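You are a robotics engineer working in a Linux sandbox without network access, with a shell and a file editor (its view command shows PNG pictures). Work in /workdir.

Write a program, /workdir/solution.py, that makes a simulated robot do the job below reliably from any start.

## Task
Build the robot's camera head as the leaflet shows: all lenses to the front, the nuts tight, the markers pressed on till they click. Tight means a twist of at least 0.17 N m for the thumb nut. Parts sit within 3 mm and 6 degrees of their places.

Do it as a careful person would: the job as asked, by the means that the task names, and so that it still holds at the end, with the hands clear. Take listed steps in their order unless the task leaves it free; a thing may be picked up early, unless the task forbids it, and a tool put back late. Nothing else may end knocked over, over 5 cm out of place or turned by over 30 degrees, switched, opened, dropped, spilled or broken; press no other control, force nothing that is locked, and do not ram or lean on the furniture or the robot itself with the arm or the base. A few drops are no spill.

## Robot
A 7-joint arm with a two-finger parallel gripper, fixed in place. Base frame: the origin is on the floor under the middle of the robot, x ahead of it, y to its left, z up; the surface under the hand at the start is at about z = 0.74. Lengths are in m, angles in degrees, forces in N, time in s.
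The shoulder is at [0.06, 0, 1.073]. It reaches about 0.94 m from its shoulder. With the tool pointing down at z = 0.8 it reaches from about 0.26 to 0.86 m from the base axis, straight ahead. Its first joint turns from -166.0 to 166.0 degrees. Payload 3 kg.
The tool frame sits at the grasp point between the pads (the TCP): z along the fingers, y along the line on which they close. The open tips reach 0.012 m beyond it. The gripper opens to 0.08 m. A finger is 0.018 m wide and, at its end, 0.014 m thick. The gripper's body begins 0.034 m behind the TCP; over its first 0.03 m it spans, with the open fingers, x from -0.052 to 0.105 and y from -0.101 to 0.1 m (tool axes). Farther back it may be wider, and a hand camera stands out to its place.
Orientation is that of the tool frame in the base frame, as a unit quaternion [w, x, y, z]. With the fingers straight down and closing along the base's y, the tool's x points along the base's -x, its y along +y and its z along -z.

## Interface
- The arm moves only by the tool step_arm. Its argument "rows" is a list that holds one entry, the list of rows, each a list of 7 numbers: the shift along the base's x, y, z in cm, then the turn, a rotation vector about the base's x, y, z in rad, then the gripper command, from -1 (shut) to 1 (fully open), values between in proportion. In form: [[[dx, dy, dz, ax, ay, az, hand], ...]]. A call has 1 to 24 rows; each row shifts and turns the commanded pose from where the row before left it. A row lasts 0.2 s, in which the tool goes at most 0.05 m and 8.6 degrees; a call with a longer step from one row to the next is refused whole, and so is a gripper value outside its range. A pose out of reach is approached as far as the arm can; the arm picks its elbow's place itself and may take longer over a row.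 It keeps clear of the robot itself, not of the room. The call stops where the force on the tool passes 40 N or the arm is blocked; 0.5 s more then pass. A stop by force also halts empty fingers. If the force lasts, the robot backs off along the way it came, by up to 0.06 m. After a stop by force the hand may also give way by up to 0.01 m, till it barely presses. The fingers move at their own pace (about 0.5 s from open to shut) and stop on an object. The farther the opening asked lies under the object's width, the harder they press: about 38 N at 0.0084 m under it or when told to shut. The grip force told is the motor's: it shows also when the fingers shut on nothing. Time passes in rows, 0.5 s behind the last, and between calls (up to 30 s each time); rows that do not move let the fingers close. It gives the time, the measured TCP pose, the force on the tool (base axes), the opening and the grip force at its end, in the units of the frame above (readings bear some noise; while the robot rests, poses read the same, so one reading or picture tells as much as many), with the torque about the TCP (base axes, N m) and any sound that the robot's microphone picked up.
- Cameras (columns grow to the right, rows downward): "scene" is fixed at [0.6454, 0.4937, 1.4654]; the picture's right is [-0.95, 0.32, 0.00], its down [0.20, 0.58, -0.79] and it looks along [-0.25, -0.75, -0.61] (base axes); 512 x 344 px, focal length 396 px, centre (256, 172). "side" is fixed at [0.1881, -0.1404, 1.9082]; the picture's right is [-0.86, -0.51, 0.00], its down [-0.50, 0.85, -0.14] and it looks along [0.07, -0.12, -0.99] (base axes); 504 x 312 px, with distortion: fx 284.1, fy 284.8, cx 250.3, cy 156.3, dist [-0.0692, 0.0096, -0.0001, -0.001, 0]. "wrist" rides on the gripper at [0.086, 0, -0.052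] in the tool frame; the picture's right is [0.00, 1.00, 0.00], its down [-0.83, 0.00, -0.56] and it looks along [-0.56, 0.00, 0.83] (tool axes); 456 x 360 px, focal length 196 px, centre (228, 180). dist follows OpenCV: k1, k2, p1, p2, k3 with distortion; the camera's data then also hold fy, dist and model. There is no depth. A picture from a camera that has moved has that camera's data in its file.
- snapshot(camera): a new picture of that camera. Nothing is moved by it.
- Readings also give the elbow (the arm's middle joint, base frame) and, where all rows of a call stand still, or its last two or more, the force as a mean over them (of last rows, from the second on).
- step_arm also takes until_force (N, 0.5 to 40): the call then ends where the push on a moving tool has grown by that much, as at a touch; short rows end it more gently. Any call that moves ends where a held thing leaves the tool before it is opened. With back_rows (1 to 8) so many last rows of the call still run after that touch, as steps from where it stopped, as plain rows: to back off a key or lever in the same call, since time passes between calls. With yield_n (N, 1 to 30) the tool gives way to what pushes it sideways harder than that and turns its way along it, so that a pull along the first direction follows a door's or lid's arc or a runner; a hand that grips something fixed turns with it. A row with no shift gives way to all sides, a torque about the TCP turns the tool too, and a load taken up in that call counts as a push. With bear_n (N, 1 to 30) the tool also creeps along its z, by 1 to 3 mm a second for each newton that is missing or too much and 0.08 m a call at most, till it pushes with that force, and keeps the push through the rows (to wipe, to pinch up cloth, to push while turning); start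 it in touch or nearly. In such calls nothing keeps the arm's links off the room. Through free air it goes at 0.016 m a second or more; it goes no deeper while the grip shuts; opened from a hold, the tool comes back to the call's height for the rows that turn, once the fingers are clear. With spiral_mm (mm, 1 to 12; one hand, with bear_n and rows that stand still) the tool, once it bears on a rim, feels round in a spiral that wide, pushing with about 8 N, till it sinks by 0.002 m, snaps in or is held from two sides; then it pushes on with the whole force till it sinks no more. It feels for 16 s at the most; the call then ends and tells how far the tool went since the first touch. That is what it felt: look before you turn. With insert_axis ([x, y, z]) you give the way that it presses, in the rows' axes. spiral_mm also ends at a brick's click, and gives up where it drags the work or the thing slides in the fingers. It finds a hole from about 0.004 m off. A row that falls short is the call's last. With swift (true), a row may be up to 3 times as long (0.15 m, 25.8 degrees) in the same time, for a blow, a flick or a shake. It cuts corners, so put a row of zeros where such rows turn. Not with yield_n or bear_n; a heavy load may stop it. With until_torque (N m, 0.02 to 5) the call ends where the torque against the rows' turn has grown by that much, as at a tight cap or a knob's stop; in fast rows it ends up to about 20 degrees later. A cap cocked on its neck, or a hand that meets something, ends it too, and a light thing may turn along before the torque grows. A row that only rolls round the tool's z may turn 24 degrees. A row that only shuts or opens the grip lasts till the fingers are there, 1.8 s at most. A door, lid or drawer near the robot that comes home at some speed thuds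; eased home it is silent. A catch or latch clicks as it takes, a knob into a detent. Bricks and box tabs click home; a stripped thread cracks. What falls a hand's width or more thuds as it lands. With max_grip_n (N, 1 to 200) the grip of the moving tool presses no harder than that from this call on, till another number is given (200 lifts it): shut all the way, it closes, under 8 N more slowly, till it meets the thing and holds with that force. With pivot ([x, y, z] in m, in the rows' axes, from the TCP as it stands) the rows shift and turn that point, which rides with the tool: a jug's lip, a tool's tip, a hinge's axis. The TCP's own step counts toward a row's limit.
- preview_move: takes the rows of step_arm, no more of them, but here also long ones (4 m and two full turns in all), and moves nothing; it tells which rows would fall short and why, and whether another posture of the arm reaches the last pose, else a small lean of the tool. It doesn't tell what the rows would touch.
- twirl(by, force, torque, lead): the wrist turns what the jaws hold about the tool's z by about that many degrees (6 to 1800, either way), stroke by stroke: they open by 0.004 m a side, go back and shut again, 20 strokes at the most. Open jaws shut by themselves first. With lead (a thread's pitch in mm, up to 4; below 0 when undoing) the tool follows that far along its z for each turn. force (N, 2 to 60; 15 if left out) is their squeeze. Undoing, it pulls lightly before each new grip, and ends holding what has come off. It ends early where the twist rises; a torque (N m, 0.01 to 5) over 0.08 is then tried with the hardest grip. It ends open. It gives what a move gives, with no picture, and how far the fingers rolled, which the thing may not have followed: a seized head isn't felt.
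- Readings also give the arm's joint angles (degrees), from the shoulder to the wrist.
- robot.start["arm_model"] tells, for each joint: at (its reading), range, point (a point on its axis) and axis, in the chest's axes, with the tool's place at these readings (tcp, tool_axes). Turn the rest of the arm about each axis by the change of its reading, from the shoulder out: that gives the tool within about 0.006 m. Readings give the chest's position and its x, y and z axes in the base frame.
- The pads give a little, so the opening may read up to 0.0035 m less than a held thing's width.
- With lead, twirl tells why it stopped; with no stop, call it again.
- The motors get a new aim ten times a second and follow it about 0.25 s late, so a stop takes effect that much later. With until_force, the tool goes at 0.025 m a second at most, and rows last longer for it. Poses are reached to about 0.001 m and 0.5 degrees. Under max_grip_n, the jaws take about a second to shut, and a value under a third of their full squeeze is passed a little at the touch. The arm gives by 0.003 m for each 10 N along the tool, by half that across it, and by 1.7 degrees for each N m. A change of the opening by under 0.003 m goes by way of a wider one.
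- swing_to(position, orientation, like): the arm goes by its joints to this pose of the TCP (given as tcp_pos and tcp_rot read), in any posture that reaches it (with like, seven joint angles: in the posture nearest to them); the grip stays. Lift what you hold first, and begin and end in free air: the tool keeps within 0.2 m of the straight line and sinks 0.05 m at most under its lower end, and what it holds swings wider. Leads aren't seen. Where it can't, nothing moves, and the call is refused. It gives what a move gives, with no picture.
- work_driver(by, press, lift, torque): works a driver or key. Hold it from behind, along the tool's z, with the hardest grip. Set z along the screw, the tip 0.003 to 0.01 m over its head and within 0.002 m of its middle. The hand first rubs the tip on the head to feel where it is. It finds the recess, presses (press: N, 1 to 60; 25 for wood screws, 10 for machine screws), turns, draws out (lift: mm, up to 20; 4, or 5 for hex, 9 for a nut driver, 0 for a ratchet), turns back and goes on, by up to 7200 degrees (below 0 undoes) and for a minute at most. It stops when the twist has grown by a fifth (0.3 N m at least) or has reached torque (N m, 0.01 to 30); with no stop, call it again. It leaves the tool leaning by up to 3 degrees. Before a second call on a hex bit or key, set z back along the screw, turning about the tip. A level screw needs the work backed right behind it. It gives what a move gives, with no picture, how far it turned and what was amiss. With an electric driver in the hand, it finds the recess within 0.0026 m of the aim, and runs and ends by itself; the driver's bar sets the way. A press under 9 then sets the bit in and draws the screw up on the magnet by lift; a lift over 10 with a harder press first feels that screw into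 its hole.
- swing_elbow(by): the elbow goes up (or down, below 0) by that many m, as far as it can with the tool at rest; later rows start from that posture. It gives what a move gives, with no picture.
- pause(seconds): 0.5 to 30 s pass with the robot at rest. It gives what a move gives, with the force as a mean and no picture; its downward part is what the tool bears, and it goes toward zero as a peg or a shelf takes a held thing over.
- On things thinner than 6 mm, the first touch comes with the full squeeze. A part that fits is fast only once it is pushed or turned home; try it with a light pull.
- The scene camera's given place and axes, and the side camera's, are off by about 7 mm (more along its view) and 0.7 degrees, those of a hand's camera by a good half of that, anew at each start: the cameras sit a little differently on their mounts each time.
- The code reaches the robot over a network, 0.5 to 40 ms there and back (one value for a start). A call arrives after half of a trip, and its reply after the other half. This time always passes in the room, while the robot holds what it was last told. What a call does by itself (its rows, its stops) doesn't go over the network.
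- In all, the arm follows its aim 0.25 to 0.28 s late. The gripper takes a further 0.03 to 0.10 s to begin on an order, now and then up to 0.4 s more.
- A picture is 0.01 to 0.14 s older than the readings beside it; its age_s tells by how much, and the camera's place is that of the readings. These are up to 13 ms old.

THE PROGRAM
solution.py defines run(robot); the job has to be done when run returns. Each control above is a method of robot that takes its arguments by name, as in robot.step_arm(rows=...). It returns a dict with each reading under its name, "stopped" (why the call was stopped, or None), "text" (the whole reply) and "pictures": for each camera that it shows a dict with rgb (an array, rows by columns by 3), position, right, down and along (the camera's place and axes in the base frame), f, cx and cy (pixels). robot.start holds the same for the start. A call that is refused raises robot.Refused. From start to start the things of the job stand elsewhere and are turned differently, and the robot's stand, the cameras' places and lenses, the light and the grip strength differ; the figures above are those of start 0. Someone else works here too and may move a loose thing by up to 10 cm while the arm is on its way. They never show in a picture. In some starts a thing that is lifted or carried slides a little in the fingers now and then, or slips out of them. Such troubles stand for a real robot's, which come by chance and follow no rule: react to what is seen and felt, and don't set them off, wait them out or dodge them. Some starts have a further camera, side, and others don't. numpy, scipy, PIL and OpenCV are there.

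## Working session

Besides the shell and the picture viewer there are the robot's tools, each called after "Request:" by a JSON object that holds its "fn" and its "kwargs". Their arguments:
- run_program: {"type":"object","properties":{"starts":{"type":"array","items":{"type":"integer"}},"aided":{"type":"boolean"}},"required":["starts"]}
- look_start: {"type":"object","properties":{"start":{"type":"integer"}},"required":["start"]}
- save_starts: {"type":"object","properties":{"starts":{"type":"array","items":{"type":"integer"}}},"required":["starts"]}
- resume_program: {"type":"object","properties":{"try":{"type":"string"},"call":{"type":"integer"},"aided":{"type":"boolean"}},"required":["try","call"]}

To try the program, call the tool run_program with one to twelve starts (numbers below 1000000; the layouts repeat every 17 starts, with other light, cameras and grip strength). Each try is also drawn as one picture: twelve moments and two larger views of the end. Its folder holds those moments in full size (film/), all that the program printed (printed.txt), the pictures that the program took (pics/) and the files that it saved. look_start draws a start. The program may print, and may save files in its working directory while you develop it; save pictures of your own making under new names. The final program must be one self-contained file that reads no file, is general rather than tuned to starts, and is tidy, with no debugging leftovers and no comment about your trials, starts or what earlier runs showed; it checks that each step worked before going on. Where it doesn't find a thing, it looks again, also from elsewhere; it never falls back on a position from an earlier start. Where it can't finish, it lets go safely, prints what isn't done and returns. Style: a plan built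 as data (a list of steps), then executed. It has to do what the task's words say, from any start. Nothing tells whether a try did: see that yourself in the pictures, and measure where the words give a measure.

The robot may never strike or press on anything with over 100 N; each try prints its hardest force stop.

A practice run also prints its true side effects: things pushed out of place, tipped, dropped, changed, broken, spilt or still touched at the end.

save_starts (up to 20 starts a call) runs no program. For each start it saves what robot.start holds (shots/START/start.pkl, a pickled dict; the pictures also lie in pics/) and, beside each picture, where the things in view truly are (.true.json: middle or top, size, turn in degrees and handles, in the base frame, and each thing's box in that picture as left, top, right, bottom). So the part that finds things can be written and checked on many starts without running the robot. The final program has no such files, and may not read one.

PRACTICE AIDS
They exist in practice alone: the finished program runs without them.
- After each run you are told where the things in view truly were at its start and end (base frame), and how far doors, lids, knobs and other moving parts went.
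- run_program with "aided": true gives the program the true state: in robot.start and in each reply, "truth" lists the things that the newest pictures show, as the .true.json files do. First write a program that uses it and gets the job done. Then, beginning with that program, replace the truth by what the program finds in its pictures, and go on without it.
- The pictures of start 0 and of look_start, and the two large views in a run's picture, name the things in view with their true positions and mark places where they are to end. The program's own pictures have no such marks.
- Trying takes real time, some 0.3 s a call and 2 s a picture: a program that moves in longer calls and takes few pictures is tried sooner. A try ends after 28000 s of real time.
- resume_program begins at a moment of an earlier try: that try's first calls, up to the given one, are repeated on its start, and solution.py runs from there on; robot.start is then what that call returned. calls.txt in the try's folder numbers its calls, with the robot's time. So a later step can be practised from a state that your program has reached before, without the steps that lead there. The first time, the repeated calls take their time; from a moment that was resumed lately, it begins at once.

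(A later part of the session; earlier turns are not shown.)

```bash
cd /workdir && cat src/f_bench.py; cat dev/trace.py dev/build.py dev/p.sh
```

```text
# ---------------------------------------------------------------- room for the hand

class Thing:
    """One thing on the table. It rides with its host, be that another thing or the arm."""

    def __init__(self, kind, pose, tumbled=False):
        self.kind, self.steps, self.tumbled = kind, [], tumbled
        self.lost = self.examined = False
        self.put(pose)

    def put(self, pose, host=None):
        local = pose if host is None else inverse(host.pose) @ pose
        self.host, self.local = host, frame(local[:3, 3], Rotation.from_matrix(local[:3, :3]).as_matrix())

    @property
    def pose(self):
        return self.local if self.host is None else self.host.pose @ self.local

    @property
    def middle(self):
        return apply(self.pose, self.kind.model.middle)

    @property
    def seated(self):
        return isinstance(self.host, Thing)

    @property
    def root(self):
        return self.host if self.seated else self

    def shift(self, pose):
        """Takes the thing to be at this pose, and moves the whole that it is part of along."""
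        self.root.put(pose @ inverse(self.pose) @ self.root.pose)

    def come_loose(self, pose, lost=False):
        """It may lie in any way now, about at this pose, and whatever was done with it is undone."""
        self.put(pose)
        self.steps, self.lost, self.tumbled, self.examined = [], lost, True, False


@functools.lru_cache(maxsize=256)
def hand_boxes(opening):
    """The hand as boxes in tool axes: a range in mm along x, y and z for each."""
    half = opening / 2
    slices = [(9, 0, 15.5, (3, 12)), (9, 0, 17, (-6, 3)), (10, 0, 20, (-13, -6)), (10, 1, 23, (-20, -13)),
              (10.5, 2, 26, (-34, -20))]
    fingers = [((-x, x), (s * (half + inner), s * (half + outer))[::s], z)
               for x, inner, outer, z in slices for s in (-1, 1)]
    return np.array(fingers + [((-21, 21), (-102, 102), (-60, -34)), ((-32, 32), (-102, 102), (-110, -60)),
                               ((-52, -21), (-35, 35), (-85, -46)), ((21, 107), (-20, 20), (-85, -46)),
                               ((-95, 95), (-95, 95), (-270, -110))])


def hang(tool, boxes):
    """How far the boxes reach down below the grasp point."""
    return -MM * (boxes * tool[2, :3, None]).min(2).sum(1).min()


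def distances(points, boxes):
    """The distance of each point from each box."""
    return np.sqrt((np.maximum(np.abs(points[:, None] - boxes.mean(2)) - np.ptp(boxes, axis=2) / 2, 0) ** 2).sum(2))


class Room:
    """The table and the things on it, as the hand has to keep clear of them. It shuns poses at which it has failed."""

    CELL = 16.0

    def __init__(self, skins, table, shunned=()):
        self.points, self.table, self.shunned, self.stances = np.vstack(skins), table, shunned, {}
        cells, self.cell_of = np.unique((self.points / MM / self.CELL).round(), axis=0, return_inverse=True)
        self.cells = cells * self.CELL * MM

    def headroom(self, tool, boxes):
        return (tool[2, 3] - hang(tool, boxes) - self.table) / MM

    def gap(self, tool, boxes, enough=12.0):
        """The least distance in mm, up to enough, between the boxes that ride with the tool and the things."""
        back, margin = inverse(tool), enough + 0.87 * self.CELL
        cells = apply(back, self.cells) / MM
        close = ((boxes.min((0, 2)) - margin < cells) & (cells < boxes.max((0, 2)) + margin)).all(1)
        near = distances(cells[close], boxes) < margin
        close[close] = near.any(1)
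        if not close.any():
            return enough
        return min(enough, distances(apply(back, self.points[close[self.cell_of]]) / MM, boxes[near.any(0)]).min())

    def clearance(self, tool, boxes, enough):
        """The same, the table included."""
        return min(self.gap(tool, boxes, enough), self.headroom(tool, boxes))


# ---------------------------------------------------------------- the ways in which a part can lie

def on_floor(kind, pose, floor=0.0):
    return shifted(pose, (floor - apply(pose, kind.model.corners)[:, 2].min()) * UP)


def tipped(kind, pose, axis, degrees):
    """The part tipped about a level axis, still on the floor."""
    return on_floor(kind, twist(np.r_[0, 0, 0, np.radians(degrees) * axis]) @ pose)


def middle_height(kind, pose):
    return apply(pose, kind.model.middle)[2]


def tip_between(kind, a, b):
    """By how many degrees the part is tipped from one pose to the other."""
    ups = (a @ kind.turns)[:, 2, :3]
    return np.degrees(np.arccos(np.clip((ups @ b[2, :3]).max(), -1, 1)))


@functools.cache
def rests(kind):
    """The poses in which a thing lies still on a floor, its body over the origin, the upright one first."""
    found, axes = [np.eye(4)], np.eye(3)[:1 if kind.round else 2]
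    tips = [("x", 90), ("x", 180), ("x", -90), ("y", 90), ("y", -90)] if kind.grips else []
    for tip in tips:
        pose = on_floor(kind, turn(*tip))
        for step in [2] * 45 + [0.5] * 4:
            pose = min([pose] + [tipped(kind, pose, axis, s * step) for axis in axes for s in (-1, 1)],
                       key=lambda other: middle_height(kind, other))
        if all(tip_between(kind, pose, other) > 20 for other in found):
            found.append(shifted(pose, -apply(pose, kind.body) * [1, 1, 0]))
    return found


def rest_of(kind, pose):
    return int(np.argmin([tip_between(kind, rest, pose) for rest in rests(kind)]))


def spot_under(kind, pose):
    """The level frame on which the part, in its nearest rest, comes nearest to this pose."""
    rest = rests(kind)[rest_of(kind, pose)]
    same = max(pose @ kind.turns, key=lambda same: same[2, :3] @ rest[2, :3])
    return frame(apply(pose, kind.body)) @ turn("z", heading(same @ inverse(rest)))


def settled(kind, pose, floor):
    """The pose into which the part sinks when it is let go on a floor."""
    return on_floor(kind, spot_under(kind, pose) @ rests(kind)[rest_of(kind, pose)], floor)


# ---------------------------------------------------------------- planning grasps and ways

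Grasp = namedtuple("Grasp", "tool middle width cost")
Stance = namedtuple("Stance", "cost pose tool opening")
Route = namedtuple("Route", "cost grasp pick place final")
NO_STANCE, NO_ROUTE = Stance(np.inf, None, None, None), Route(np.inf, None, None, None, False)
HOVER, RELEASE = 35.0, 5.0
STEEPEST, DETOUR = 70.0, 8.0
# To merely move a part, the hand may stand askew to its faces: (leaning aside, turned about the vertical).
SQUARE = ((0, 0),)
SKEWS = SQUARE + tuple((s * side, s * yaw) for side, yaw in ((6, 0), (12, 0), (0, 15), (0, 30), (0, 45)) for s in (-1, 1))


def cheapest(options):
    return min(options, key=lambda option: option.cost)


@functools.cache
def grasps(kind):
    """Every way to hold a part: the tool's pose in the part's own axes."""
    found, part = [], Room([kind.skin], -1.0)
    angles = [*range(-24, 25, 6), *range(30, 331, 10)]
    for grip in kind.grips:
        axis, first = {"x": (np.eye(3)[0], -UP), "y": (np.eye(3)[1], -UP), "z": (UP, np.eye(3)[0])}[grip.axis]
        sides = (1,) if grip.axis != "z" and len(kind.turns) > 1 else (1, -1)
        for (rank, (x, z)), side, angle in itertools.product(enumerate(grip.spots), sides, angles):
            axes = frame(np.array(grip.middle) * MM, np.c_[np.cross(side * axis, first), side * axis, first])
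            tool = axes @ turn("y", angle) @ at(-x, 0, -z)
            if part.gap(tool, hand_boxes(grip.width + 6), 3.0) > 2:
                found.append(Grasp(tool, axes[:3, 3], grip.width, grip.cost + 1.5 * min(rank, 2) + abs(x)))
    return found


def lean_of(tool):
    return np.degrees(np.arccos(np.clip(-tool[..., 2, 2], -1, 1)))


def footings(kind, grasp):
    """The rests in which the grasp can leave the part on a floor, tipped no more than it takes: (tip, pose) for each."""
    found, boxes = {}, hand_boxes(grasp.width + 14)
    for (number, rest), tip in itertools.product(enumerate(rests(kind)), (0, 6, -6, 12, -12, 18, -18, 24, -24)):
        tools = rest @ kind.turns @ grasp.tool
        best = (lean_of(tools) + 500 * np.abs(tools[:, 2, 1])).argmin()
        pose, axis = rest @ kind.turns[best], tools[best, :3, 1]
        if number not in found and abs(axis[2]) < 0.1 and lean_of(tools[best]) < STEEPEST + abs(tip):
            tool = tipped(kind, pose, axis, tip) @ grasp.tool
            heights = [middle_height(kind, tipped(kind, pose, axis, share * tip)) for share in (0, 0.5, 1, 1.5, 1.6)]
            if tool[2, 3] - hang(tool, boxes) > 1.2 * MM and (np.diff(heights) >= 0).all():
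                found[number] = abs(tip), tipped(kind, pose, axis, tip)
    return found


@functools.cache
def turning_chart(kind):
    """The footings of all grasps, and for each rest how often the part must be turned over to stand upright."""
    chart = [footings(kind, grasp) for grasp in grasps(kind)]
    turns = [0] + [np.inf] * (len(rests(kind)) - 1)
    for found in chart * 3:
        for number, (tip, _) in found.items():
            if tip == 0:
                turns[number] = min(turns[number], 1 + min(turns[other] for other in found))
    return chart, turns


def lean_cost(degrees):
    return degrees / 5 + (degrees / 25) ** 2


def roll_cost(tool):
    """Grows as the last joint nears the ends of its range."""
    return (wrap(azimuth(tool[:3, 3]) - heading(tool) - 135) / 120) ** 4


def way_out(pose):
    """The line along which the hand comes to and leaves a part that has this pose."""
    return pose[:3, 2] if pose[2, 2] > 0.9 else UP


def crowding(tool, line, opening, room):
    """How tight it is for the hand along a line to this pose: infinite where there is no room."""
    boxes = hand_boxes(opening)
    gap = min(12.0, 2.5 * room.headroom(tool, boxes) - 1.5)
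    for back in (0, 10, 22, HOVER):
        gap = gap if gap < 1 else room.gap(shifted(tool, back * MM * line), boxes, gap)
    if gap < 1:
        return np.inf
    return 30 / gap - 2.5 + 30 * sum(np.less(apart(tool, pose), (8, 15)).all() for pose in room.shunned)


def breadth(kind, pose, grasp, tool):
    """How wide in mm the part is for fingers that come at it askew."""
    offsets = (apply(pose, kind.skin) - apply(pose, grasp.middle)) / MM
    return round(2 * np.abs(offsets[np.abs(offsets @ np.cross(UP, tool[:3, 1])) < 18] @ tool[:3, 1]).max())


def best_stance(kind, pose, grasp, room, margins, skews=SQUARE):
    """The best of the like ways to have the part at this pose in that grasp."""
    key = pose.tobytes(), id(grasp), margins, skews
    if key in room.stances:
        return room.stances[key]
    options, best = [], NO_STANCE
    for same, (side, yaw) in itertools.product(pose @ kind.turns, skews):
        tool = same @ grasp.tool
        if abs(tool[2, 1]) < 0.45 and lean_of(tool) < STEEPEST:
            middle = apply(same, grasp.middle)
            tool = shifted(turn("z", yaw) @ shifted(tool, -middle), middle) @ turn("x", side)
            options.append((lean_cost(lean_of(tool)) + abs(side) + abs(yaw) / 3 + roll_cost(tool), same, tool, yaw))
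    for least, same, tool, yaw in sorted(options, key=lambda option: option[0]):
        if least + 2.5 >= best.cost:
            break
        strain, line = posture(tool)[1], way_out(same)
        if strain < np.inf and posture(shifted(tool, (HOVER + 15) * MM * line))[1] < np.inf:
            width = breadth(kind, same, grasp, tool) if yaw else grasp.width
            for rank, margin in enumerate(margins):
                if least + strain + rank + 1 < best.cost and width + margin <= FULL_OPENING:
                    cost = least + strain + rank + crowding(tool, line, width + margin, room)
                    best = cheapest([best, Stance(cost, same, tool, width + margin)])
    room.stances[key] = best
    return best


def plumb(point, opening, room):
    """The best pose of the hand with its fingers straight down and its grasp point here."""
    tools = [tool_pose(point, yaw) for yaw in range(0, 360, 15)]
    return min(tools, key=lambda tool: posture(tool)[1] + roll_cost(tool) + crowding(tool, UP, opening, room))


def plan_route(kind, pose, options, room, skews=SQUARE):
    """The best way to take a part from its pose, given options of (grasp, goal, cost)."""
    ranked, best = [], NO_ROUTE
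    for grasp, goal, extra in options:
        leans = [lean_of(end @ kind.turns @ grasp.tool).min() for end in (pose, goal)]
        if max(leans) < STEEPEST:
            ranked.append((extra + grasp.cost + sum(map(lean_cost, leans)), extra + grasp.cost, grasp, goal))
    for least, cost, grasp, goal in sorted(ranked, key=lambda option: option[0]):
        if least + 4 >= best.cost:
            break
        pick = best_stance(kind, pose, grasp, room, (14, 7), skews)
        if cost + pick.cost < best.cost:
            place = best_stance(kind, goal, grasp, room, (RELEASE,))
            best = cheapest([best, Route(cost + pick.cost + place.cost, grasp, pick, place, False)])
    return best


def turning_options(kind, number, spots):
    """The options to take a part from this rest and leave it at one of the spots on a better side."""
    chart, turns = turning_chart(kind)
    for grasp, found in zip(grasps(kind), chart):
        better = [(tip, pose, turns[other]) for other, (tip, pose) in found.items() if turns[other] < turns[number]]
        if number in found and found[number][0] <= 6:
            for (tip, pose, left), (rank, spot), yaw in itertools.product(better, enumerate(spots), range(0, 360, 45)):
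                goal = shifted(turn("z", azimuth(spot) + yaw - heading(pose @ grasp.tool)) @ pose, spot)
                yield grasp, goal, tip / 3 + rank / 2 + DETOUR * left


def plan_direct(kind, pose, seat, room):
    return plan_route(kind, pose, [(grasp, seat, 0) for grasp in grasps(kind)], room)._replace(final=True)


def plan_next(kind, pose, seat, room, spots):
    """The next route for a part: into its seat or over onto a better side.

    Where it lies awkwardly for that, it is first put on a free spot, turned as suits best."""
    number = rest_of(kind, pose)
    turnings = list(turning_options(kind, number, spots))

    def onward(start):
        return plan_route(kind, start, turnings, room) if number else plan_direct(kind, start, seat, room)

    best = onward(pose)
    if best.cost < np.inf and best.pick.cost < 1.5 * DETOUR + lean_cost(min(lean_of(best.pick.tool), 50 if number else 30)):
        return best
    yaws, skews = ([0], SQUARE) if kind.round and abs(pose[2, 2]) > 0.7 else (range(0, 360, 30), SKEWS)
    for tried, spot in enumerate(spots):
        if tried < 2 or best.cost == np.inf:
            goals = [shifted(turn("z", azimuth(spot) + yaw) @ rests(kind)[number], spot) for yaw in yaws]
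            costs = [DETOUR + onward(goal).cost for goal in goals]
            options = [(grasp, goal, cost) for goal, cost in zip(goals, costs) if cost < best.cost for grasp in grasps(kind)]
            best = cheapest([best, plan_route(kind, pose, options, room, skews)])
    return best


def raised(pose, z):
    """The pose lifted to a height and drawn towards the middle of the arm's reach, as far as that eases the arm."""
    r, bearing, z = radius(pose[:3, 3]), azimuth(pose[:3, 3]), max(z, pose[2, 3])
    places = np.linspace((r, bearing), (0.55, np.clip(bearing, -90, 90)), 11)
    options = [frame(polar(*place, z), pose[:3, :3]) for place in places]
    return min(options, key=lambda higher: posture(higher)[1] + apart(higher, options[0])[0] / 80)


def swing_path(first, last):
    """Joint angles in small steps from one posture to another."""
    return np.linspace(first, last, 2 + int(np.abs(last - first) @ [0.5, 0.5, 0.3, 0.3, 0.2, 0.2, 0.15]))


def passable(poses, boxes, room, need):
    return all(room.clearance(pose, boxes, need + 1) >= need for pose in poses)


def plan_way(start, goal, boxes, room, tallest):
    """The lowest clear way between two poses, as the joint angles to swing through once the hand has risen; or None."""
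    leaving, coming = (min(room.clearance(pose, boxes, 10.0) - 2, 8.0) for pose in (start, goal))
    lowest = tallest + max(hang(start, boxes), hang(goal, boxes))
    for z in lowest + np.array([0, 25, 50, 75, 100, 130, 160, 200, 250, 300, 360]) * MM:
        top, over = raised(start, z), raised(goal, z)
        (first, _), (last, _) = posture(top), posture(over)
        if first is not None and last is not None and passable(straight(start, top), boxes, room, leaving) \
                and passable(straight(goal, over), boxes, room, coming):
            path = swing_path(first, last)
            if passable(map(reached, path), boxes, room, 14.0):
                return path
    return None


def vantages(point, bearing, tilt, distance, boxes, room):
    """Poses from which the hand's camera sees the point about along this bearing and tilt, the best first."""
    options = []
    for aside, lean, off_axis, far in itertools.product(range(-180, 180, 20), range(-30, 31, 15), (8, 22, 36), (1, 1.4, 2, 3)):
        sight = turn("y", -off_axis)[:3, 2]
        tool = tool_pose(point, bearing + aside, lean) @ at(*-(EYE + far * distance * sight))
        cost = abs(aside) / 15 + abs(lean + off_axis - tilt) / 5 + abs(lean) / 15 + abs(off_axis - 22) / 14
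        options.append((cost + 6 * (far - 1) + roll_cost(tool), tool))
    return (tool for _, tool in sorted(options, key=lambda option: option[0])
            if posture(tool)[1] < 4 and passable([tool], boxes, room, 22.0))


# ---- DEV TRACE
import pickle as _pk, time as _time, traceback as _tb, base64 as _b64, zlib as _zl, sys as _sys
_KINDS={k:v for k,v in globals().items() if isinstance(v,Kind)}; _KN={id(v):k for k,v in _KINDS.items()}
_S={'looks':0,'calls':0,'w':None,'quiet':0}
import warnings as _W; _W.filterwarnings('ignore',message='Gimbal')
def _ps(p):
    r=Rotation.from_matrix(p[:3,:3]).as_euler('xyz',degrees=True); return '[%.1f %.1f %.1f|%.1f %.1f %.1f]'%(*(p[:3,3]*1e3),*r)
import builtins as _B
_LOG=open('log.txt','w')
def _log(*a): _B.print('%4d %6.1f'%(_S['calls'],_S['w'].arm.reply['clock']),*a,flush=True,file=_LOG)
_TR=[]
_CALLS=open('calls.pkl','wb')
def _truth(r):
    T=r.get('truth') or []
    if isinstance(T,dict): T=[t for v in T.values() for t in v]
    _S['truth']=T
    for t in T:
        c=np.array(t.get('centre',[0,0,0])); C=[(np.linalg.norm(c-o['centre']),i) for i,o in enumerate(_TR) if o['name']==t['name']]
        if C and min(C)[0]<.003 and abs(_TR[min(C)[1]].get('tilt',0)-t.get('tilt',0))<5: continue
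        if np.linalg.norm(c-_S['w'].arm.pose[:3,3])<.03 and _S['w'].held: continue
        K=[(np.linalg.norm(c-x.middle),x) for x in _S['w'].bench.things if x.kind.name.split()[-1]==t['name'].split()[-1]]
        if K and (min(k[0] for k in K)>.006 or t.get('tilt',0)>20) and 'find the parts' in _S['w'].checked: _log('  TRUTH',t['name'],t['centre'],'yaw',t.get('yaw'),'tilt',t.get('tilt'),'off %.0f'%(min(k[0] for k in K)*1e3))
        _TR.append(t)
def _state(w):
    b=w.bench
    return dict(things=[(_KN[id(t.kind)],t.pose,'arm' if t.host is w.arm else b.things.index(t.host) if t.host in b.things else None,dict(steps=list(t.steps),lost=t.lost,tumbled=t.tumbled,examined=t.examined)) for t in b.things],
        table=b.table,gain=b.gain,correction=b.correction,outline=b.outline,tool=w.arm.pose,width=w.arm.width,calls=_S['calls'],opening=w.arm.opening,checked=list(w.checked),bias=w.bias,looks=_S['looks'])
def _restore(w,s):
    b=w.bench; b.table,b.gain,b.correction,b.outline=s['table'],s['gain'],s['correction'],s['outline']
    b.things=[Thing(_KINDS[k],p) for k,p,_,_ in s['things']]
    for t,(k,p,h,flags) in zip(b.things,s['things']):
        t.__dict__.update(flags)
        if h is not None: t.put(p,w.arm if h=='arm' else b.things[h])
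    w.arm.opening,w.checked,w.bias=s['opening'],s['checked'],s['bias']; _S['calls'],_S['looks']=s['calls'],s['looks']
    w.held=next((t for t in b.things if t.host is w.arm),None)
def _wrap(cls,name,after=None,before=None):
    f=getattr(cls,name)
    def g(self,*a,**k):
        c=before(self,*a,**k) if before else None
        r=f(self,*a,**k)
        if after: after(self,r,c,*a,**k)
        return r
    setattr(cls,name,g)
def _after_call(r,control,k):
    _S['calls']+=1
    t=r['text']; extra=[l for l in t.split('\n') if not l.startswith(('clock','tcp_','ft_force','torque','gripper_','joint angles','elbow','chest','truth','joints allow','mean force'))]
    odd=r.get('stopped') or control!='step_arm' and control!='swing_to' or 'heard' in t or 'bear_n' in k
    if odd: _log('  CALL',control,{a:b for a,b in k.items() if a not in('rows','like','orientation','position','insert_axis')},'|',' '.join(extra).replace('the force on the tool changed by as much as was asked','TOUCH').replace("; the commanded pose now lies on the row's line, as far along as the tool got",'').replace('; the commanded pose is now the measured one','')[:400],'F',r['ft_force'],'T',r['torque'],'z %.1f w %.1f'%(r['tcp_pos'][2]*1e3,r['gripper_width']*1e3))
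def _after_look(b,v,c):
    _S['calls']+=1; _S['looks']+=1; v.number=_S['looks']
    _pk.dump(dict(_state(_S['w']),truth=_S.get('truth'),png=cv2.imencode('.png',v.raw.astype('u1'))[1],told=v.told,focal=v.focal,centre=v.centre),open('look_%03d.pkl'%_S['looks'],'wb'))
_wrap(Bench,'look',_after_look)
def _quiet(cls,name,after):
    f=getattr(cls,name)
    def g(self,*a,**k):
        _S['quiet']+=1; t=_time.process_time()
        try: r=f(self,*a,**k)
        finally: _S['quiet']-=1
        after(self,r,_time.process_time()-t,*a,**k); return r
    setattr(cls,name,g)
def _sg(x): return 'q %.2f e %.0f r%d %s'%(x.quality,x.evidence,rest_of(x.kind,x.pose),_ps(x.pose))
_wrap(Bench,'match',lambda b,r,c,kind,pose,views,*a,**k: _S['quiet'] or _log('  match',kind.name,[v.number for v in views],'q %.2f e %.0f'%(r.quality,r.evidence),'d',_ps(inverse(pose)@r.pose)))
_quiet(Bench,'ways',lambda b,r,t,thing,views,free:_log('  ways',thing.kind.name,[v.number for v in views],'%.1fs'%t,_sg(r[0]),'d',_ps(inverse(thing.pose)@r[0].pose),'| next',[(round(x.evidence),rest_of(x.kind,x.pose)) for x in r[1:3]]))
_quiet(Bench,'find',lambda b,r,t,thing,views,m,half:_log('  FIND',thing.kind.name,[v.number for v in views],half,'%.1fs'%t,[_sg(x) for x in r[:3]]))
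_quiet(Bench,'notice',lambda b,r,t,*a:(r or t>4) and _log('  NOTICE',r,'%.1fs'%t))
_quiet(Bench,'take_stock',lambda b,r,t,*a,**k:_log('  stock missing',[x.name for x in r],'%.1fs'%t))
_quiet(Worker,'check_hold',lambda w,r,t,view:_log('  hold' if r else '  HOLD CHANGED',[view.number],'%.1fs'%t,_ps(w.held.local)))
_wrap(Bench,'calibrate',lambda b,r,c,*a:_log('  calibrate',r,'table %.2f'%(b.table*1e3),'corr',_ps(b.correction)))
_p=plan_next
def plan_next(kind,*a):
    t=_time.process_time(); r=_p(kind,*a)
    _log('  route' if r.final else '  DETOUR',kind.name,'cost %.0f'%r.cost,'%.1fs'%(_time.process_time()-t),r.grasp and 'lean %.0f/%.0f w %d to r%d'%(lean_of(r.pick.tool),lean_of(r.place.tool),r.grasp.width,rest_of(kind,r.place.pose))); return r
_wrap(Worker,'pick',lambda w,r,c,thing,*a,**k:r and _log('  picked',thing.kind.name,'w %.1f'%w.arm.width,'local',_ps(thing.local),'bias',_ps(w.bias)))
_wrap(Worker,'lower',lambda w,r,c,*a,**k:_log('  lower short %.2f'%r,'F',w.arm.reply['ft_force'],'off',_ps(inverse(a[0])@w.held.pose)))
_wrap(Worker,'find_parts',lambda w,r,c,*a:[_B.print('       ',t.kind.name,_ps(t.pose),file=_LOG) for t in w.bench.things])
def _before_step(w,step):
    k=[s.name for s in PLAN].index(step.name); _pk.dump(_state(w),open('step_%02d.pkl'%k,'wb')); _log('STEP',k,step.name); _S['step']=k
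    if k>=_S.get('stop',99): raise _Stop()
class _Stop(BaseException): pass
for _a in {s.action for s in PLAN}: _wrap(Worker,_a,None,_before_step)
def _after_init(w,r,c,robot):
    _S['w']=w
    if _S.get('resume'): _restore(w,_S['resume'])
_wrap(Worker,'__init__',_after_init)
_mi=Mishap.__init__
def _mishap(self,*a): _log('MISHAP',*a); Exception.__init__(self,*a)
Mishap.__init__=_mishap
_run=run
class _Spy:
    def __init__(s,r): s._r=r
    def __getattr__(s,n):
        f=getattr(s._r,n)
        if n in('start','Refused'): return f
        def g(**k):
            j0,t0=_S['w'].arm.joints,_S['w'].arm.reply['clock']
            try: r=f(**k)
            except s._r.Refused as e: _log('  REFUSED',n,str(e)[:200],j0.round().tolist(),np.round(k.get('like',0)).tolist()); raise
            if n!='snapshot':
                _pk.dump((_S['calls']+1,n,k,{a:b for a,b in r.items() if a not in('pictures','truth')}),_CALLS); _CALLS.flush()
            if n=='swing_to' and np.abs(np.array(r['joint angles'])-k['like']).max()>8 and not r['stopped']: _log('  ODD SWING',j0.round().tolist(),np.round(k['like']).tolist(),np.round(r['joint angles']).tolist())
            if n=='snapshot':
                try: _truth(r)
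                except Exception as e: _log('truth?',repr(e),str(r.get('truth'))[:200])
            else: _after_call(r,n,k)
            return r
        return g
def print(*a,**k):
    _log('PRINT',*a)
    if a[:1]!=('done:',): _B.print(*a,**k)
    e=_sys.exc_info()[1]
    if e is not None and not isinstance(e,Mishap): _tb.print_exc(file=_LOG); _LOG.flush(); _B.print('BUG',repr(e))
def run(robot):
    try: _run(_Spy(robot)); _B.print('END at %.0f s'%_S['w'].arm.reply['clock'])
    except _Stop: _B.print('stopped as asked')
    except Exception: _tb.print_exc(file=_sys.stdout)
"""build.py final | dev [stop_step] [extra.py] | resume RUN step_NN|look_NNN [stop_step] [extra.py]"""
import sys,glob,pickle,base64,zlib
src=''.join(open(f).read() for f in sorted(glob.glob('/workdir/src/*.py')))
a=sys.argv[1:]
extra=''.join(open(x).read() for x in a if x.endswith('.py')); a=[x for x in a if not x.endswith('.py')]
if a[0]!='final':
    src+=open('/workdir/dev/trace.py').read()
    if a[0]=='dev' and len(a)>1: src+='\n_S["stop"]=%d\n'%int(a[1])
    if a[0]=='resume':
        s=pickle.load(open('/workdir/runs/%s/%s.pkl'%(a[1],a[2]),'rb')); s.pop('png',0); s.pop('truth',0)
        src+='\n_S["resume"]=_pk.loads(_zl.decompress(_b64.b64decode(%r)))\n_S["stop"]=%d\nBench.learn_table_=Bench.learn_table\nBench.learn_table=lambda b,v:b.learn_table_(v) if v else None\n'%(base64.b64encode(zlib.compress(pickle.dumps(s))).decode(),int(a[3]) if len(a)>3 else 99)
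        src=src.replace('[View(robot.start["pictures"]["scene"])]','[]')
        print('resume at call',s['calls'])
    src+=extra
open('/workdir/solution.py','w').write(src); compile(src,'solution.py','exec'); print(len(src.split('\n')),'lines')
#!/bin/bash
# p.sh [run-number] [egrep pattern] : compact printed.txt
d=$(ls -d /workdir/runs/${1:-}* | tail -1)
grep -v "^       " $d/log.txt | grep -v "until_force.*TOUCH F\|^done" | grep -E "${2:-.}" | sed "s/the tool went since the first touch/went/; s/-0\.0\b/0/g; s/\b0\.0\b/0/g; s/: it sank and bears again, or is held from two sides/ SANK/; s/'insert_axis': \[0, 0, -1\], //; s/  */ /g" | cut -c1-${3:-260}
```

```bash
cd /workdir && cat dev/t29.py dev/rl.py dev/ed.py; cat dev/lib.py | head -90; ls runs; ls dev
```

```text
exec(open('dev/rl.py').read())
import re,glob,collections
def ps(p):
    r=Rotation.from_matrix(p[:3,:3]).as_rotvec(degrees=True); return '[%.1f %.1f %.1f|%.1f %.1f %.1f]'%(*(p[:3,3]*1e3),*r)
R=collections.defaultdict(list)
for run in sorted(glob.glob('runs/023_*')):
    run=run[5:]; last=None
    for l in open('runs/%s/log.txt'%run):
        if ' picked ' in l: last=1
        m=re.search(r'(hold|HOLD CHANGED) \[(\d+)\]',l)
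        if m and last:
            last=None; n=int(m[2]); s=state(run,n); b=bench_of(s); v=look(run,n); t=[t for t in b.things if t.host is b.arm][0]; tool=s['tool']
            axis=tool[:3,1]; level=unit(np.cross(axis,UP))
            pin=min((apply(t.pose,np.array(g.middle)*MM) for g in t.kind.grips),key=lambda p:np.linalg.norm(p-apply(tool,5*MM*UP)))
            pv=frame(pin,np.c_[level,axis,np.cross(level,axis)])
            a=b.match(t.kind,t.pose,[v],t,slack(z=5,roll=2,pitch=8),pivot=pv); f=b.match(t.kind,a.pose,[v],t,slack(3,1,3,3,6,3),pivot=pv)
            d=inverse(pv)@a.pose@inverse(t.pose)@pv; mm,deg=apart(a.pose@frame(t.kind.body),t.pose@frame(t.kind.body)); foot=apart(a.pose,t.pose)[0]
            R[t.kind.name].append((mm,deg,foot,a.quality,a.evidence,f.evidence))
            if mm>1.5 or deg>3 or m[1]!='hold' or a.quality<.55 or f.evidence>a.evidence*1.25+10: print(run[4:],n,t.kind.name,m[1][:6],'q %.2f e %.0f/%.0f'%(a.quality,a.evidence,f.evidence),ps(d),'foot %.1f'%foot)
for k,r in R.items(): print(k,len(r),'median',np.median(r,axis=0).round(2))
"""offline access to traced runs"""
exec(open('dev/lib.py').read())
import types,os
KINDS={k:v for k,v in globals().items() if isinstance(v,Kind)}
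def state(run,n,what='look'): return pickle.load(open('runs/%s/%s_%0*d.pkl'%(run,what,3 if what=='look' else 2,n),'rb'))
def bench_of(s):
    b=Bench(types.SimpleNamespace(pose=s['tool'],width=s['width'])); b.table,b.gain,b.correction,b.outline=s['table'],s['gain'],s['correction'],s['outline'].reshape(-1,2)
    b.things=[Thing(KINDS[k],p) for k,p,_,_ in s['things']]
    for t,(k,p,h,flags) in zip(b.things,s['things']):
        if isinstance(flags,dict): t.__dict__.update(flags)
        if h is not None: t.put(p,b.arm if h=='arm' else b.things[h])
    return b
def look(run,n,cal=None):
    s=state(run,n); cal=cal or s; T=s['told']
    d=dict(rgb=cv2.imdecode(s['png'],1),position=T[:3,3],right=T[:3,0],down=T[:3,1],along=T[:3,2],f=s['focal'][0],cx=s['centre'][0]+.5,cy=s['centre'][1]+.5)
    v=View(d,[(hand_in_view(round(s['width'])),s['tool'])]).balanced(cal['gain'],cal['correction']); v.number=n; v.tool=s['tool']; return v
def show(run,ns,kinds=None,s=2,cols=3,out='v/a.png',nxt=0):
    ims=[]
    for n in ns:
        v=look(run,n); b=bench_of(state(run,n+nxt)); im=cv2.resize(v.rgb.clip(0,255).astype('u1')[...,::-1],None,fx=s,fy=s,interpolation=cv2.INTER_CUBIC)
        for t in b.things:
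            if t.kind is LEAFLET or (kinds is not None and t.kind not in kinds): continue
            o=visible_outline(v,t.kind.model,t.pose,b.neighbours(t.kind,t.pose,[t]),most=600)
            for q in v.project(apply(t.pose,o.points)): cv2.circle(im,tuple(np.round((q+.5)*s*8-4).astype(int)),4,(0,255,255),-1,shift=3)
        cv2.putText(im,str(n),(5,22),0,.8,(0,0,255),2); ims.append(im)
    ims+=[ims[0]*0]*(-len(ims)%cols); cv2.imwrite(out,np.vstack([np.hstack(ims[i:i+cols]) for i in range(0,len(ims),cols)]))
def sub(f,a,b):
    f='/workdir/src/'+f if '/' not in f else f
    s=open(f).read(); assert s.count(a)==1,(f,a[:60],s.count(a)); open(f,'w').write(s.replace(a,b))
def cut(f,a,b,new=''):
    """replace from the start of a up to (not including) b"""
    f='/workdir/src/'+f if '/' not in f else f
    s=open(f).read(); assert s.count(a)==1,(f,a[:60],s.count(a)); i=s.index(a); j=s.index(b,i+1) if b else len(s); open(f,'w').write(s[:i]+new+s[j:])
import glob,pickle,sys,time,json
for _f in sorted(glob.glob('/workdir/src/*.py')): exec(compile(open(_f).read(),_f,'exec'))
def load(f,corr=np.eye(4)):
    d=pickle.load(open(f,'rb')); v=View(d['pic']); v.pose=v.told@corr; v.name=f
    v.tool=frame(d['last']['tcp_pos'],Rotation.from_quat(np.roll(d['last']['tcp_rot'],-1)).as_matrix()); v.blockers=[(hand_in_view(round(d['last'].get('gripper_width',.08)*1000)),v.tool)]; return v
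def rectify(v,pose,z,xr,yr,s=4,grid=10):
    X,Y=np.meshgrid(np.arange(xr[0],xr[1],1/s),np.arange(yr[1],yr[0],-1/s))
    im=cv2.remap(v.rgb,v.project(apply(pose,np.stack([X,Y,X*0+z],-1)*MM)).astype('f4'),None,cv2.INTER_CUBIC).clip(0,255).astype('u1')[...,::-1].copy()
    if grid:
      for a in range(int(np.ceil(xr[0]/grid))*grid,xr[1],grid):
        for b in range(int(np.ceil(yr[0]/grid))*grid,yr[1],grid): cv2.circle(im,(int((a-xr[0])*s),int((yr[1]-b)*s)),1+(a==0 or b==0),(0,0,255),-1)
    return im
def draw(v,items,s=3,pad=15,others=(),size=None):
    im=cv2.resize(v.rgb.clip(0,255).astype('u1')[...,::-1],None,fx=s,fy=s,interpolation=cv2.INTER_CUBIC); allp=[]
    for m,p in items:
        o=visible_outline(v,m,p,others,most=2000); px=v.project(apply(p,o.points)); allp.append(px)
        for q in px: cv2.circle(im,tuple(np.round((q+.5)*s*8-4).astype(int)),6,(0,255,255),-1,shift=3)
    P=np.vstack(allp)
    if size:
        c=(P.min(0)+P.max(0))/2 if len(P) else v.size/2
        return cv2.getRectSubPix(im,(size[0],size[1]),tuple((c*s).tolist()))
    return im
def ps(p):
    r=Rotation.from_matrix(p[:3,:3]).as_euler('xyz',degrees=True); return '[%.2f %.2f %.2f | %.2f %.2f %.2f]'%(*(p[:3,3]*1e3),*r)
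def fitdims(make,params,pose,views,free=FLAT,mount=None,iters=4,span=2,others=()):
    """make(**params)->solids ; fits numeric params + pose (+mount)"""
    names=list(params); p=dict(params)
    for it in range(iters):
        m=Model(make(**p)); f=fit(m,pose,views,free,spans=(span,1.5),mount=mount,others=others,most=1500); pose=f.pose
        S0=make(**p); J=[];r=[];W=[]
        dS=[make(**{**p,n:p[n]+.01}) for n in names]
        for v in views:
            o=visible_outline(v,m,pose,others,1500)
            if not len(o.points): continue
            e,c=find_edges(v,o,pose,span if it<iters-2 else 1.2)
            from scipy.spatial import cKDTree
            sid=m.edges[cKDTree(m.edges[:,:3]).query(o.points)[1],13].astype(int)
            def res(X,P=pose): return ((v.project(apply(P,X))-e)*o.normals).sum(1)
            r0=res(o.points); cols=[]
            for S in dS:
                X=o.points.copy()
                for k in np.unique(sid):
                    A=np.c_[S0[k].points,np.ones(len(S0[k].points))]; D=np.linalg.lstsq(A,S[k].points-S0[k].points,rcond=None)[0]
                    X[sid==k]+=np.c_[X[sid==k],np.ones((sid==k).sum())]@D
                cols.append((res(X)-r0)/.01)
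            for i in np.flatnonzero(free):
                t=np.zeros(6);t[i]=1e-5; cols.append((res(o.points,pose@twist(t))-r0)/1e-2)
            if mount is not None:
                for i in range(6):
                    t=np.zeros(6);t[i]=1e-5; P0=v.pose; v.pose=P0@twist(t); cols.append((res(o.points)-r0)/1e-2); v.pose=P0
            J.append(np.array(cols).T); r.append(r0); W.append(o.weights*c)
        J=np.vstack(J);r=np.concatenate(r);W=np.concatenate(W);d=np.zeros(J.shape[1])
        for k in range(5):
            w=W/(1+((r+J@d)/(.7 if it else 1.5))**2)**2; N=J.T@(w[:,None]*J)+np.eye(len(d))*.01; d=-np.linalg.solve(N,J.T@(w*r))
        for n,x in zip(names,d): p[n]+=x
        t=np.zeros(6); nf=len(np.flatnonzero(free)); t[np.flatnonzero(free)]=d[len(names):len(names)+nf]*1e-3; pose=pose@twist(t)
        if mount is not None:
            for v in views: v.pose=v.pose@twist(d[-6:]*1e-3)
    sd=np.sqrt(np.diag(np.linalg.inv(N)))
    print(' '.join('%s=%.2f(%.2f)'%(n,p[n],s) for n,s in zip(names,sd)),'| pose',ps(pose),'support %.2f rms %.2f'%(f.support,np.sqrt((w*(r+J@d)**2).sum()/w.sum())))
    return p,pose
002_start1
003_start1
005_start1
006_start1
007_start1
007_start18
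007_start35
008_start1
009_start1
010_start0
010_start2
010_start3
010_start4
010_start5
010_start6
010_start7
010_start8
010_start9
011_start1
011_start10
011_start11
011_start12
011_start13
011_start14
011_start15
011_start16
011_start26
012_start1
013_start1
014_start1
015_start1
016_start1
017_start1
018_start1
019_start1
020_start1
020_start2
020_start3
020_start6
021_start0
021_start10
021_start11
021_start12
021_start2
021_start3
021_start4
021_start5
021_start6
021_start7
021_start8
021_start9
022_start6
023_start1
023_start12
023_start13
023_start14
023_start15
023_start16
023_start4
023_start5
023_start6
023_start9
C005.npy
P005.npy
build.py
cal.pkl
cal1.py
cal2.py
colours.pkl
crop.py
dbg.py
ds.py
e1.py
e2.py
e3.py
e4.py
e5.py
e_arm_old.py
ed.py
kin.py
leaf.py
lib.py
m1.py
m2.py
m3.py
m4.py
m5.py
m6.py
p.sh
rl.py
s1.py
s2.py
s3.py
sh.py
show.py
t1.py
t10.py
t11.py
t12.py
t13.py
t14.py
t15.py
t16.py
t17.py
t2.py
t20.py
t21.py
t22.py
t23.py
t24.py
t25.py
t26.py
t27.py
t28.py
t29.py
t3.py
t4.py
t5.py
t6.py
t7.py
t8.py
t9.py
tools.py
trace.py
u1.py
x1.py
xlib.py
```

```bash
cd /workdir && grep -l "would not go in" runs/023_*/log.txt; for r in 023_start1 023_start5 023_start6 023_start12 023_start13 023_start14 023_start15; do echo == $r; dev/p.sh $r "bear_n': (12|20|28)|pop" 150 | head -12; done
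```

```text
runs/023_start5/log.txt
== 023_start1
== 023_start5
== 023_start6
== 023_start12
 424 2474.2 CALL step_arm {'bear_n': 12} | heard: snap F [-2.2, -1.4, 12.5] T [-0.03, 0.11, 0.02] z 872.8 w 17.1
== 023_start13
 512 1884.5 CALL step_arm {'bear_n': 12} | F [-2.4, -0.5, 11.7] T [0, 0.07, 0.03] z 899.9 w 16.8
 513 1886.6 CALL step_arm {'bear_n': 20} | F [-0.4, -0.7, 19.2] T [-0.04, 0.02, -0.01] z 899.7 w 16.8
 514 1888.7 CALL step_arm {'bear_n': 28} | heard: snap F [-4.8, -0.3, 28.2] T [0.03, 0.05, -0.03] z 899.5 w 16.8
== 023_start14
 431 1789.2 CALL step_arm {'bear_n': 12} | F [-2.0, -1.6, 12.7] T [0, 0.17, -0.02] z 873.0 w 16.7
 432 1791.3 CALL step_arm {'bear_n': 20} | F [-2.4, -0.9, 19.8] T [0, 0.04, -0.02] z 872.3 w 17.0
 433 1793.5 CALL step_arm {'bear_n': 28} | F [-0.1, -0.7, 29.5] T [-0.02, 0, 0] z 871.5 w 16.9
 436 1798.1 CALL step_arm {'until_force': 20} | heard: pop F [-0.1, -0.7, 0.6] T [-0.01, 0.02, 0] z 898.3 w 16.9
== 023_start15
```

```bash
cd /workdir && dev/p.sh 023_start1 "twirl" 330 | head -8; grep -h "ways depth sensor\|ways" runs/023_start12/log.txt | tail -22 | cut -c1-230
```

```text
 582 2806.5   ways depth sensor [121, 122] 1.4s q 0.95 e 368 r0 [539.0 83.9 740.6|-1.3 -0.2 7.9] d [-0.0 0.5 0.6|-0.2 -0.4 0.2] | next [(368, 2), (320, 1)]
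 588 2821.5   ways depth sensor [121, 122, 123] 1.9s q 0.93 e 570 r0 [538.9 84.1 740.5|-0.0 -0.0 7.7] d [-0.0 0.2 -0.1|1.3 0.2 -0.2] | next [(529, 2), (477, 0)]
 614 2877.3   ways lamp [128] 0.0s q 0.72 e 82 r0 [691.4 371.7 740.4|0.0 0.0 -54.8] d [0.0 -0.0 0.0|0.0 0.0 0.0] | next [(45, 0), (38, 0)]
 638 2926.8   ways lamp [133] 0.2s q 0.73 e 100 r0 [525.8 529.3 740.4|0.0 0.0 -55.6] d [0.0 -0.0 0.0|0.0 0.0 0.0] | next [(62, 0), (54, 0)]
 656 2977.8   ways lamp [137] 0.1s q 0.73 e 85 r0 [476.5 194.9 740.4|0.0 0.0 -96.2] d [0.0 -0.0 0.0|0.0 0.0 -0.0] | next [(44, 0), (38, 0)]
 682 3024.1   ways short marker [142, 143, 144] 0.1s q 0.71 e 108 r0 [397.0 469.4 834.3|-0.1 -0.5 -163.8] d [0.1 0.1 -0.1|-0.1 -0.5 0.0] | next []
 682 3024.1   ways short marker [142, 143, 144] 0.1s q 0.67 e 102 r0 [449.3 419.7 834.3|-0.2 -0.4 -178.8] d [-0.2 0.0 -0.1|-0.2 -0.4 0.0] | next []
 682 3024.1   ways long marker [142, 143, 144] 0.1s q 0.68 e 145 r0 [371.1 494.6 834.4|-0.1 -0.0 -163.8] d [-0.0 -0.1 -0.0|-0.1 -0.0 0.0] | next []
 682 3024.1   ways long marker [142, 143, 144] 0.1s q 0.68 e 141 r0 [423.1 444.7 834.4|-0.1 -0.3 -178.8] d [-0.1 -0.1 -0.0|-0.1 -0.3 0.0] | next []
 682 3024.1   ways depth sensor [142, 143, 144] 0.8s q 0.74 e 153 r0 [388.9 435.3 834.2|-5.6 -0.2 -43.9] d [-0.1 -1.4 -0.2|-5.6 -0.2 -0.1] | next [(150, 0)]
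 684 3032.5   ways depth sensor [145] 2.2s q 0.83 e 129 r0 [386.8 435.6 837.2|-3.3 1.9 -42.6] d [-1.7 -1.5 2.9|2.3 2.0 1.6] | next [(113, 0), (113, 2)]
 688 3043.2   ways depth sensor [145, 146] 4.2s q 0.68 e 142 r0 [389.6 436.5 835.2|1.5 0.1 -44.0] d [1.5 2.7 -1.8|4.9 -1.7 -1.6] | next [(105, 3), (103, 1)]
 692 3082.1   ways depth sensor [147] 1.4s q 0.83 e 138 r0 [386.6 435.5 837.4|-3.8 1.7 -42.7] d [-1.4 -2.7 2.3|-5.4 1.6 1.3] | next [(112, 0), (107, 2)]
 696 3091.9   ways depth sensor [147, 148] 2.6s q 0.76 e 164 r0 [389.6 436.4 835.1|0.8 -0.0 -44.1] d [1.6 2.8 -2.1|4.6 -1.6 -1.5] | next [(109, 3), (99, 3)]
 700 3130.9   ways depth sensor [149] 1.8s q 0.83 e 131 r0 [387.3 435.7 837.0|-3.3 1.8 -42.5] d [-1.2 -2.1 2.0|-4.1 1.9 1.5] | next [(127, 1), (127, 1)]
 704 3141.1   ways depth sensor [149, 150] 3.9s q 0.61 e 155 r1 [379.2 426.0 849.2|89.0 0.5 134.9] d [0.2 -13.3 11.4|85.6 2.2 177.3] | next [(153, 1), (125, 0)]
 707 3148.7   ways depth sensor [149, 150, 151] 5.6s q 0.68 e 192 r0 [390.1 436.1 834.5|0.3 0.5 -44.1] d [-0.4 -15.0 14.6|89.3 -0.9 -178.9] | next [(140, 0), (139, 2)]
 711 3186.9   ways depth sensor [152] 2.0s q 0.75 e 115 r1 [379.2 425.6 849.6|88.7 -0.1 136.3] d [-0.7 -15.0 15.1|88.9 0.4 -179.6] | next [(114, 1), (101, 0)]
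 715 3197.4   ways depth sensor [152, 153] 2.9s q 0.68 e 195 r1 [379.2 425.5 849.4|89.4 0.1 135.8] d [-0.1 -0.2 -0.1|0.7 -0.5 -0.2] | next [(194, 1), (161, 0)]
 720 3207.8   ways depth sensor [152, 153, 154] 4.9s q 0.77 e 233 r0 [390.0 436.2 834.5|0.9 0.3 -43.9] d [-0.3 -15.0 15.1|90.4 -0.3 -179.6] | next [(168, 0), (161, 2)]
 724 3245.9   ways depth sensor [155] 2.4s q 0.73 e 116 r1 [397.5 445.2 850.0|90.0 -0.3 -44.0] d [-0.9 11.9 15.2|89.1 -0.6 -0.1] | next [(116, 1), (108, 0)]
 728 3256.9   ways depth sensor [155, 156] 3.5s q 0.67 e 196 r1 [397.6 445.0 849.6|89.6 -0.6 -44.6] d [0.2 -0.4 0.1|-0.4 -0.6 0.4] | next [(162, 0), (140, 1)]
```

```bash
cd /workdir && dev/p.sh 023_start14 . 200 | grep -A22 "^ 42[0-9] .*match" | sed -n 1,40p; grep -h twirl runs/023_start1/log.txt | head -7 | cut -c1-400; ls runs/023_start1 | grep -v "look_\|step_"
```

```text
 422 1772.5 match short marker [95] q 0.59 e 81 d [0.3 -0.3 0|0 0 0]
 422 1772.5 match short marker [95] q 0.62 e 87 d [-0.2 -0.2 -0.3|0.4 0.7 0]
 423 1773.9 picked short marker w 16.8 local [0.8 -0.3 39.1|-179.8 0 90.0] bias [0.2 0.2 0.3|-0.4 -0.7 0]
 427 1779.3 hold [96] 1.5s [0.8 -0.3 39.1|-179.8 0 90.0]
 427 1779.3 match top plate [96] q 0.73 e 239 d [0 -0.1 0|0 0 0]
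 429 1783.5 lower short 10.08 F [0.7, 0.5, -0.5] off [-0.1 -1.3 10.1|-0.4 -0.1 -0.3]
 430 1783.5 CALL step_arm {'bear_n': 5, 'spiral_mm': 3} | went: [-0.0038, 0.0018, -0.0096] stopped in row 8 SANK F [0.5, -0.8, 0.7] T [0.01, -0.02, 0] z 873.3 w 16.7
 431 1789.2 CALL step_arm {'bear_n': 12} | F [-2.0, -1.6, 12.7] T [0, 0.17, -0.02] z 873.0 w 16.7
 432 1791.3 CALL step_arm {'bear_n': 20} | F [-2.4, -0.9, 19.8] T [0, 0.04, -0.02] z 872.3 w 17.0
 433 1793.5 CALL step_arm {'bear_n': 28} | F [-0.1, -0.7, 29.5] T [-0.02, 0, 0] z 871.5 w 16.9
 435 1798.1 MISHAP the hand met something on its way
 435 1798.1 PRINT setback at right short marker: the hand met something on its way
 436 1798.1 CALL step_arm {'until_force': 20} | heard: pop F [-0.1, -0.7, 0.6] T [-0.01, 0.02, 0] z 898.3 w 16.9
 440 1810.6 HOLD CHANGED [97] 0.4s [3.7 0.4 33.4|171.7 0.6 89.9]
 441 1815.2 lower short -0.33 F [0.1, 0.2, 1.1] off [-2.2 -0.3 -0.4|0.1 -0.2 0.2]
 443 1818.2 STEP 21 right short marker
 443 1818.2 route short marker cost 0 0.0s lean 0/0 w 19 to r0
 447 1828.4 match short marker [98] q 0.15 e -31 d [-5.1 -1.2 0|0 0 0]
 447 1828.4 FIND short marker [98] 0.14 0.2s ['q 0.09 e -44 r0 [578.1 120.0 740.2|0 0 0]', 'q 0.08 e -41 r0 [658.6 225.3 744.2|0 0 0]', 'q 0.08 e -41 r0 [639.5 217.9 740.2|0 0 0]']
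 447 1828.4 MISHAP the short marker is not where it was
 447 1828.4 PRINT setback at right short marker: the short marker is not where it was
 455 1842.6 FIND short marker [99, 100, 101] 0.16 0.3s ['q 0.10 e -59 r0 [420.0 122.4 740.2|0 0 0]', 'q 0.09 e -83 r0 [726.3 181.3 744.2|0 0 0]', 'q 0.08 e -81 r0 [726.3 201.4 744.2|0 0 0]']
 461 1855.2 FIND short marker [102, 103, 104] 0.3 1.9s ['q 0.92 e 4 r0 [592.6 430.4 786.2|0 0 0]', 'q 0.65 e 87 r1 [567.7 99.5 747.6|86.5 0.2 152.8]', 'q 0.33 e 1 r1 [446.5 477.6 841.5|86.5 0.1 106.8]
 464 1861.1 ways short marker [105] 0.6s q 0.00 e -0 r0 [591.1 426.7 786.5|1.3 -2.7 0] d [-1.4 -3.8 0.4|1.3 -2.7 0] | next [(0, 1), (0, 1)]
 468 1867.2 ways short marker [105, 106] 1.2s q 0.12 e 5 r0 [591.9 425.8 785.2|0.2 0.4 90.0] d [0.7 -0.9 -1.3|2.9 1.8 90.0] | next [(0, 1), (0, 1)]
 472 1873.8 ways short marker [105, 106, 107] 1.7s q 0.08 e -35 r1 [588.9 430.9 794.1|88.2 0.3 6.3] d [5.0 3.0 8.9|88.6 0.1 -83.7] | next [(-39, 0), (-47, 2)]
 476 1884.8 ways short marker [105, 106, 107, 108] 4.6s q 0.08 e -41 r1 [586.3 430.2 794.5|90.0 0.4 10.0] d [-2.7 0.4 0.5|1.8 3.8 0.1] | next [(-281, 1), (-289, 1)]
 244  442.8   CALL twirl {'by': 540, 'force': 15, 'torque': 0.25, 'lead': 1.0} | fingers rolled: 540.0 strokes: 5 F [0.5, -0.1, 0.0] T [0.0, 0.0, 0.01] z 852.3 w 35.9
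 246  483.2   CALL twirl {'by': 540, 'force': 15, 'torque': 0.25, 'lead': 1.0} | fingers rolled: 540.0 strokes: 5 F [0.5, 0.5, 1.5] T [-0.02, 0.0, -0.01] z 853.7 w 35.2
 248  522.3   CALL twirl {'by': 540, 'force': 15, 'torque': 0.25, 'lead': 1.0} | fingers rolled: 540.0 strokes: 5 F [-0.5, 0.4, -1.1] T [0.02, -0.02, 0.03] z 852.8 w 35.2
 250  561.6   CALL twirl {'by': 540, 'force': 15, 'torque': 0.25, 'lead': 1.0} | fingers rolled: 540.0 strokes: 5 F [0.4, -0.1, -0.5] T [-0.01, -0.04, -0.02] z 853.9 w 35.2
 252  600.2   CALL twirl {'by': 540, 'force': 15, 'torque': 0.25, 'lead': 1.0} | fingers rolled: 540.0 strokes: 6 F [0.9, -0.4, -0.4] T [-0.03, 0.04, 0.04] z 855.4 w 35.1
 254  649.8   CALL twirl {'by': 540, 'force': 15, 'torque': 0.25, 'lead': 1.0} | fingers rolled: 250.0 strokes: 5 stopped: the twist at the wrist rose to the torque asked for F [-1.2, -0.3, 0.9] T [0.02, -0.03, 0.01] z 855.6 w 35.9
 256  685.6   CALL twirl {'by': 540, 'force': 15, 'torque': 0.25, 'lead': 1.0} | fingers rolled: 191.0 strokes: 5 stopped: the twist at the wrist rose to the torque asked for F [-0.8, -0.3, 0.5] T [0.0, -0.01, 0.03] z 855.2 w 35.8
calls.txt
film
film.png
log.txt
pics
printed.txt
solution.py
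```

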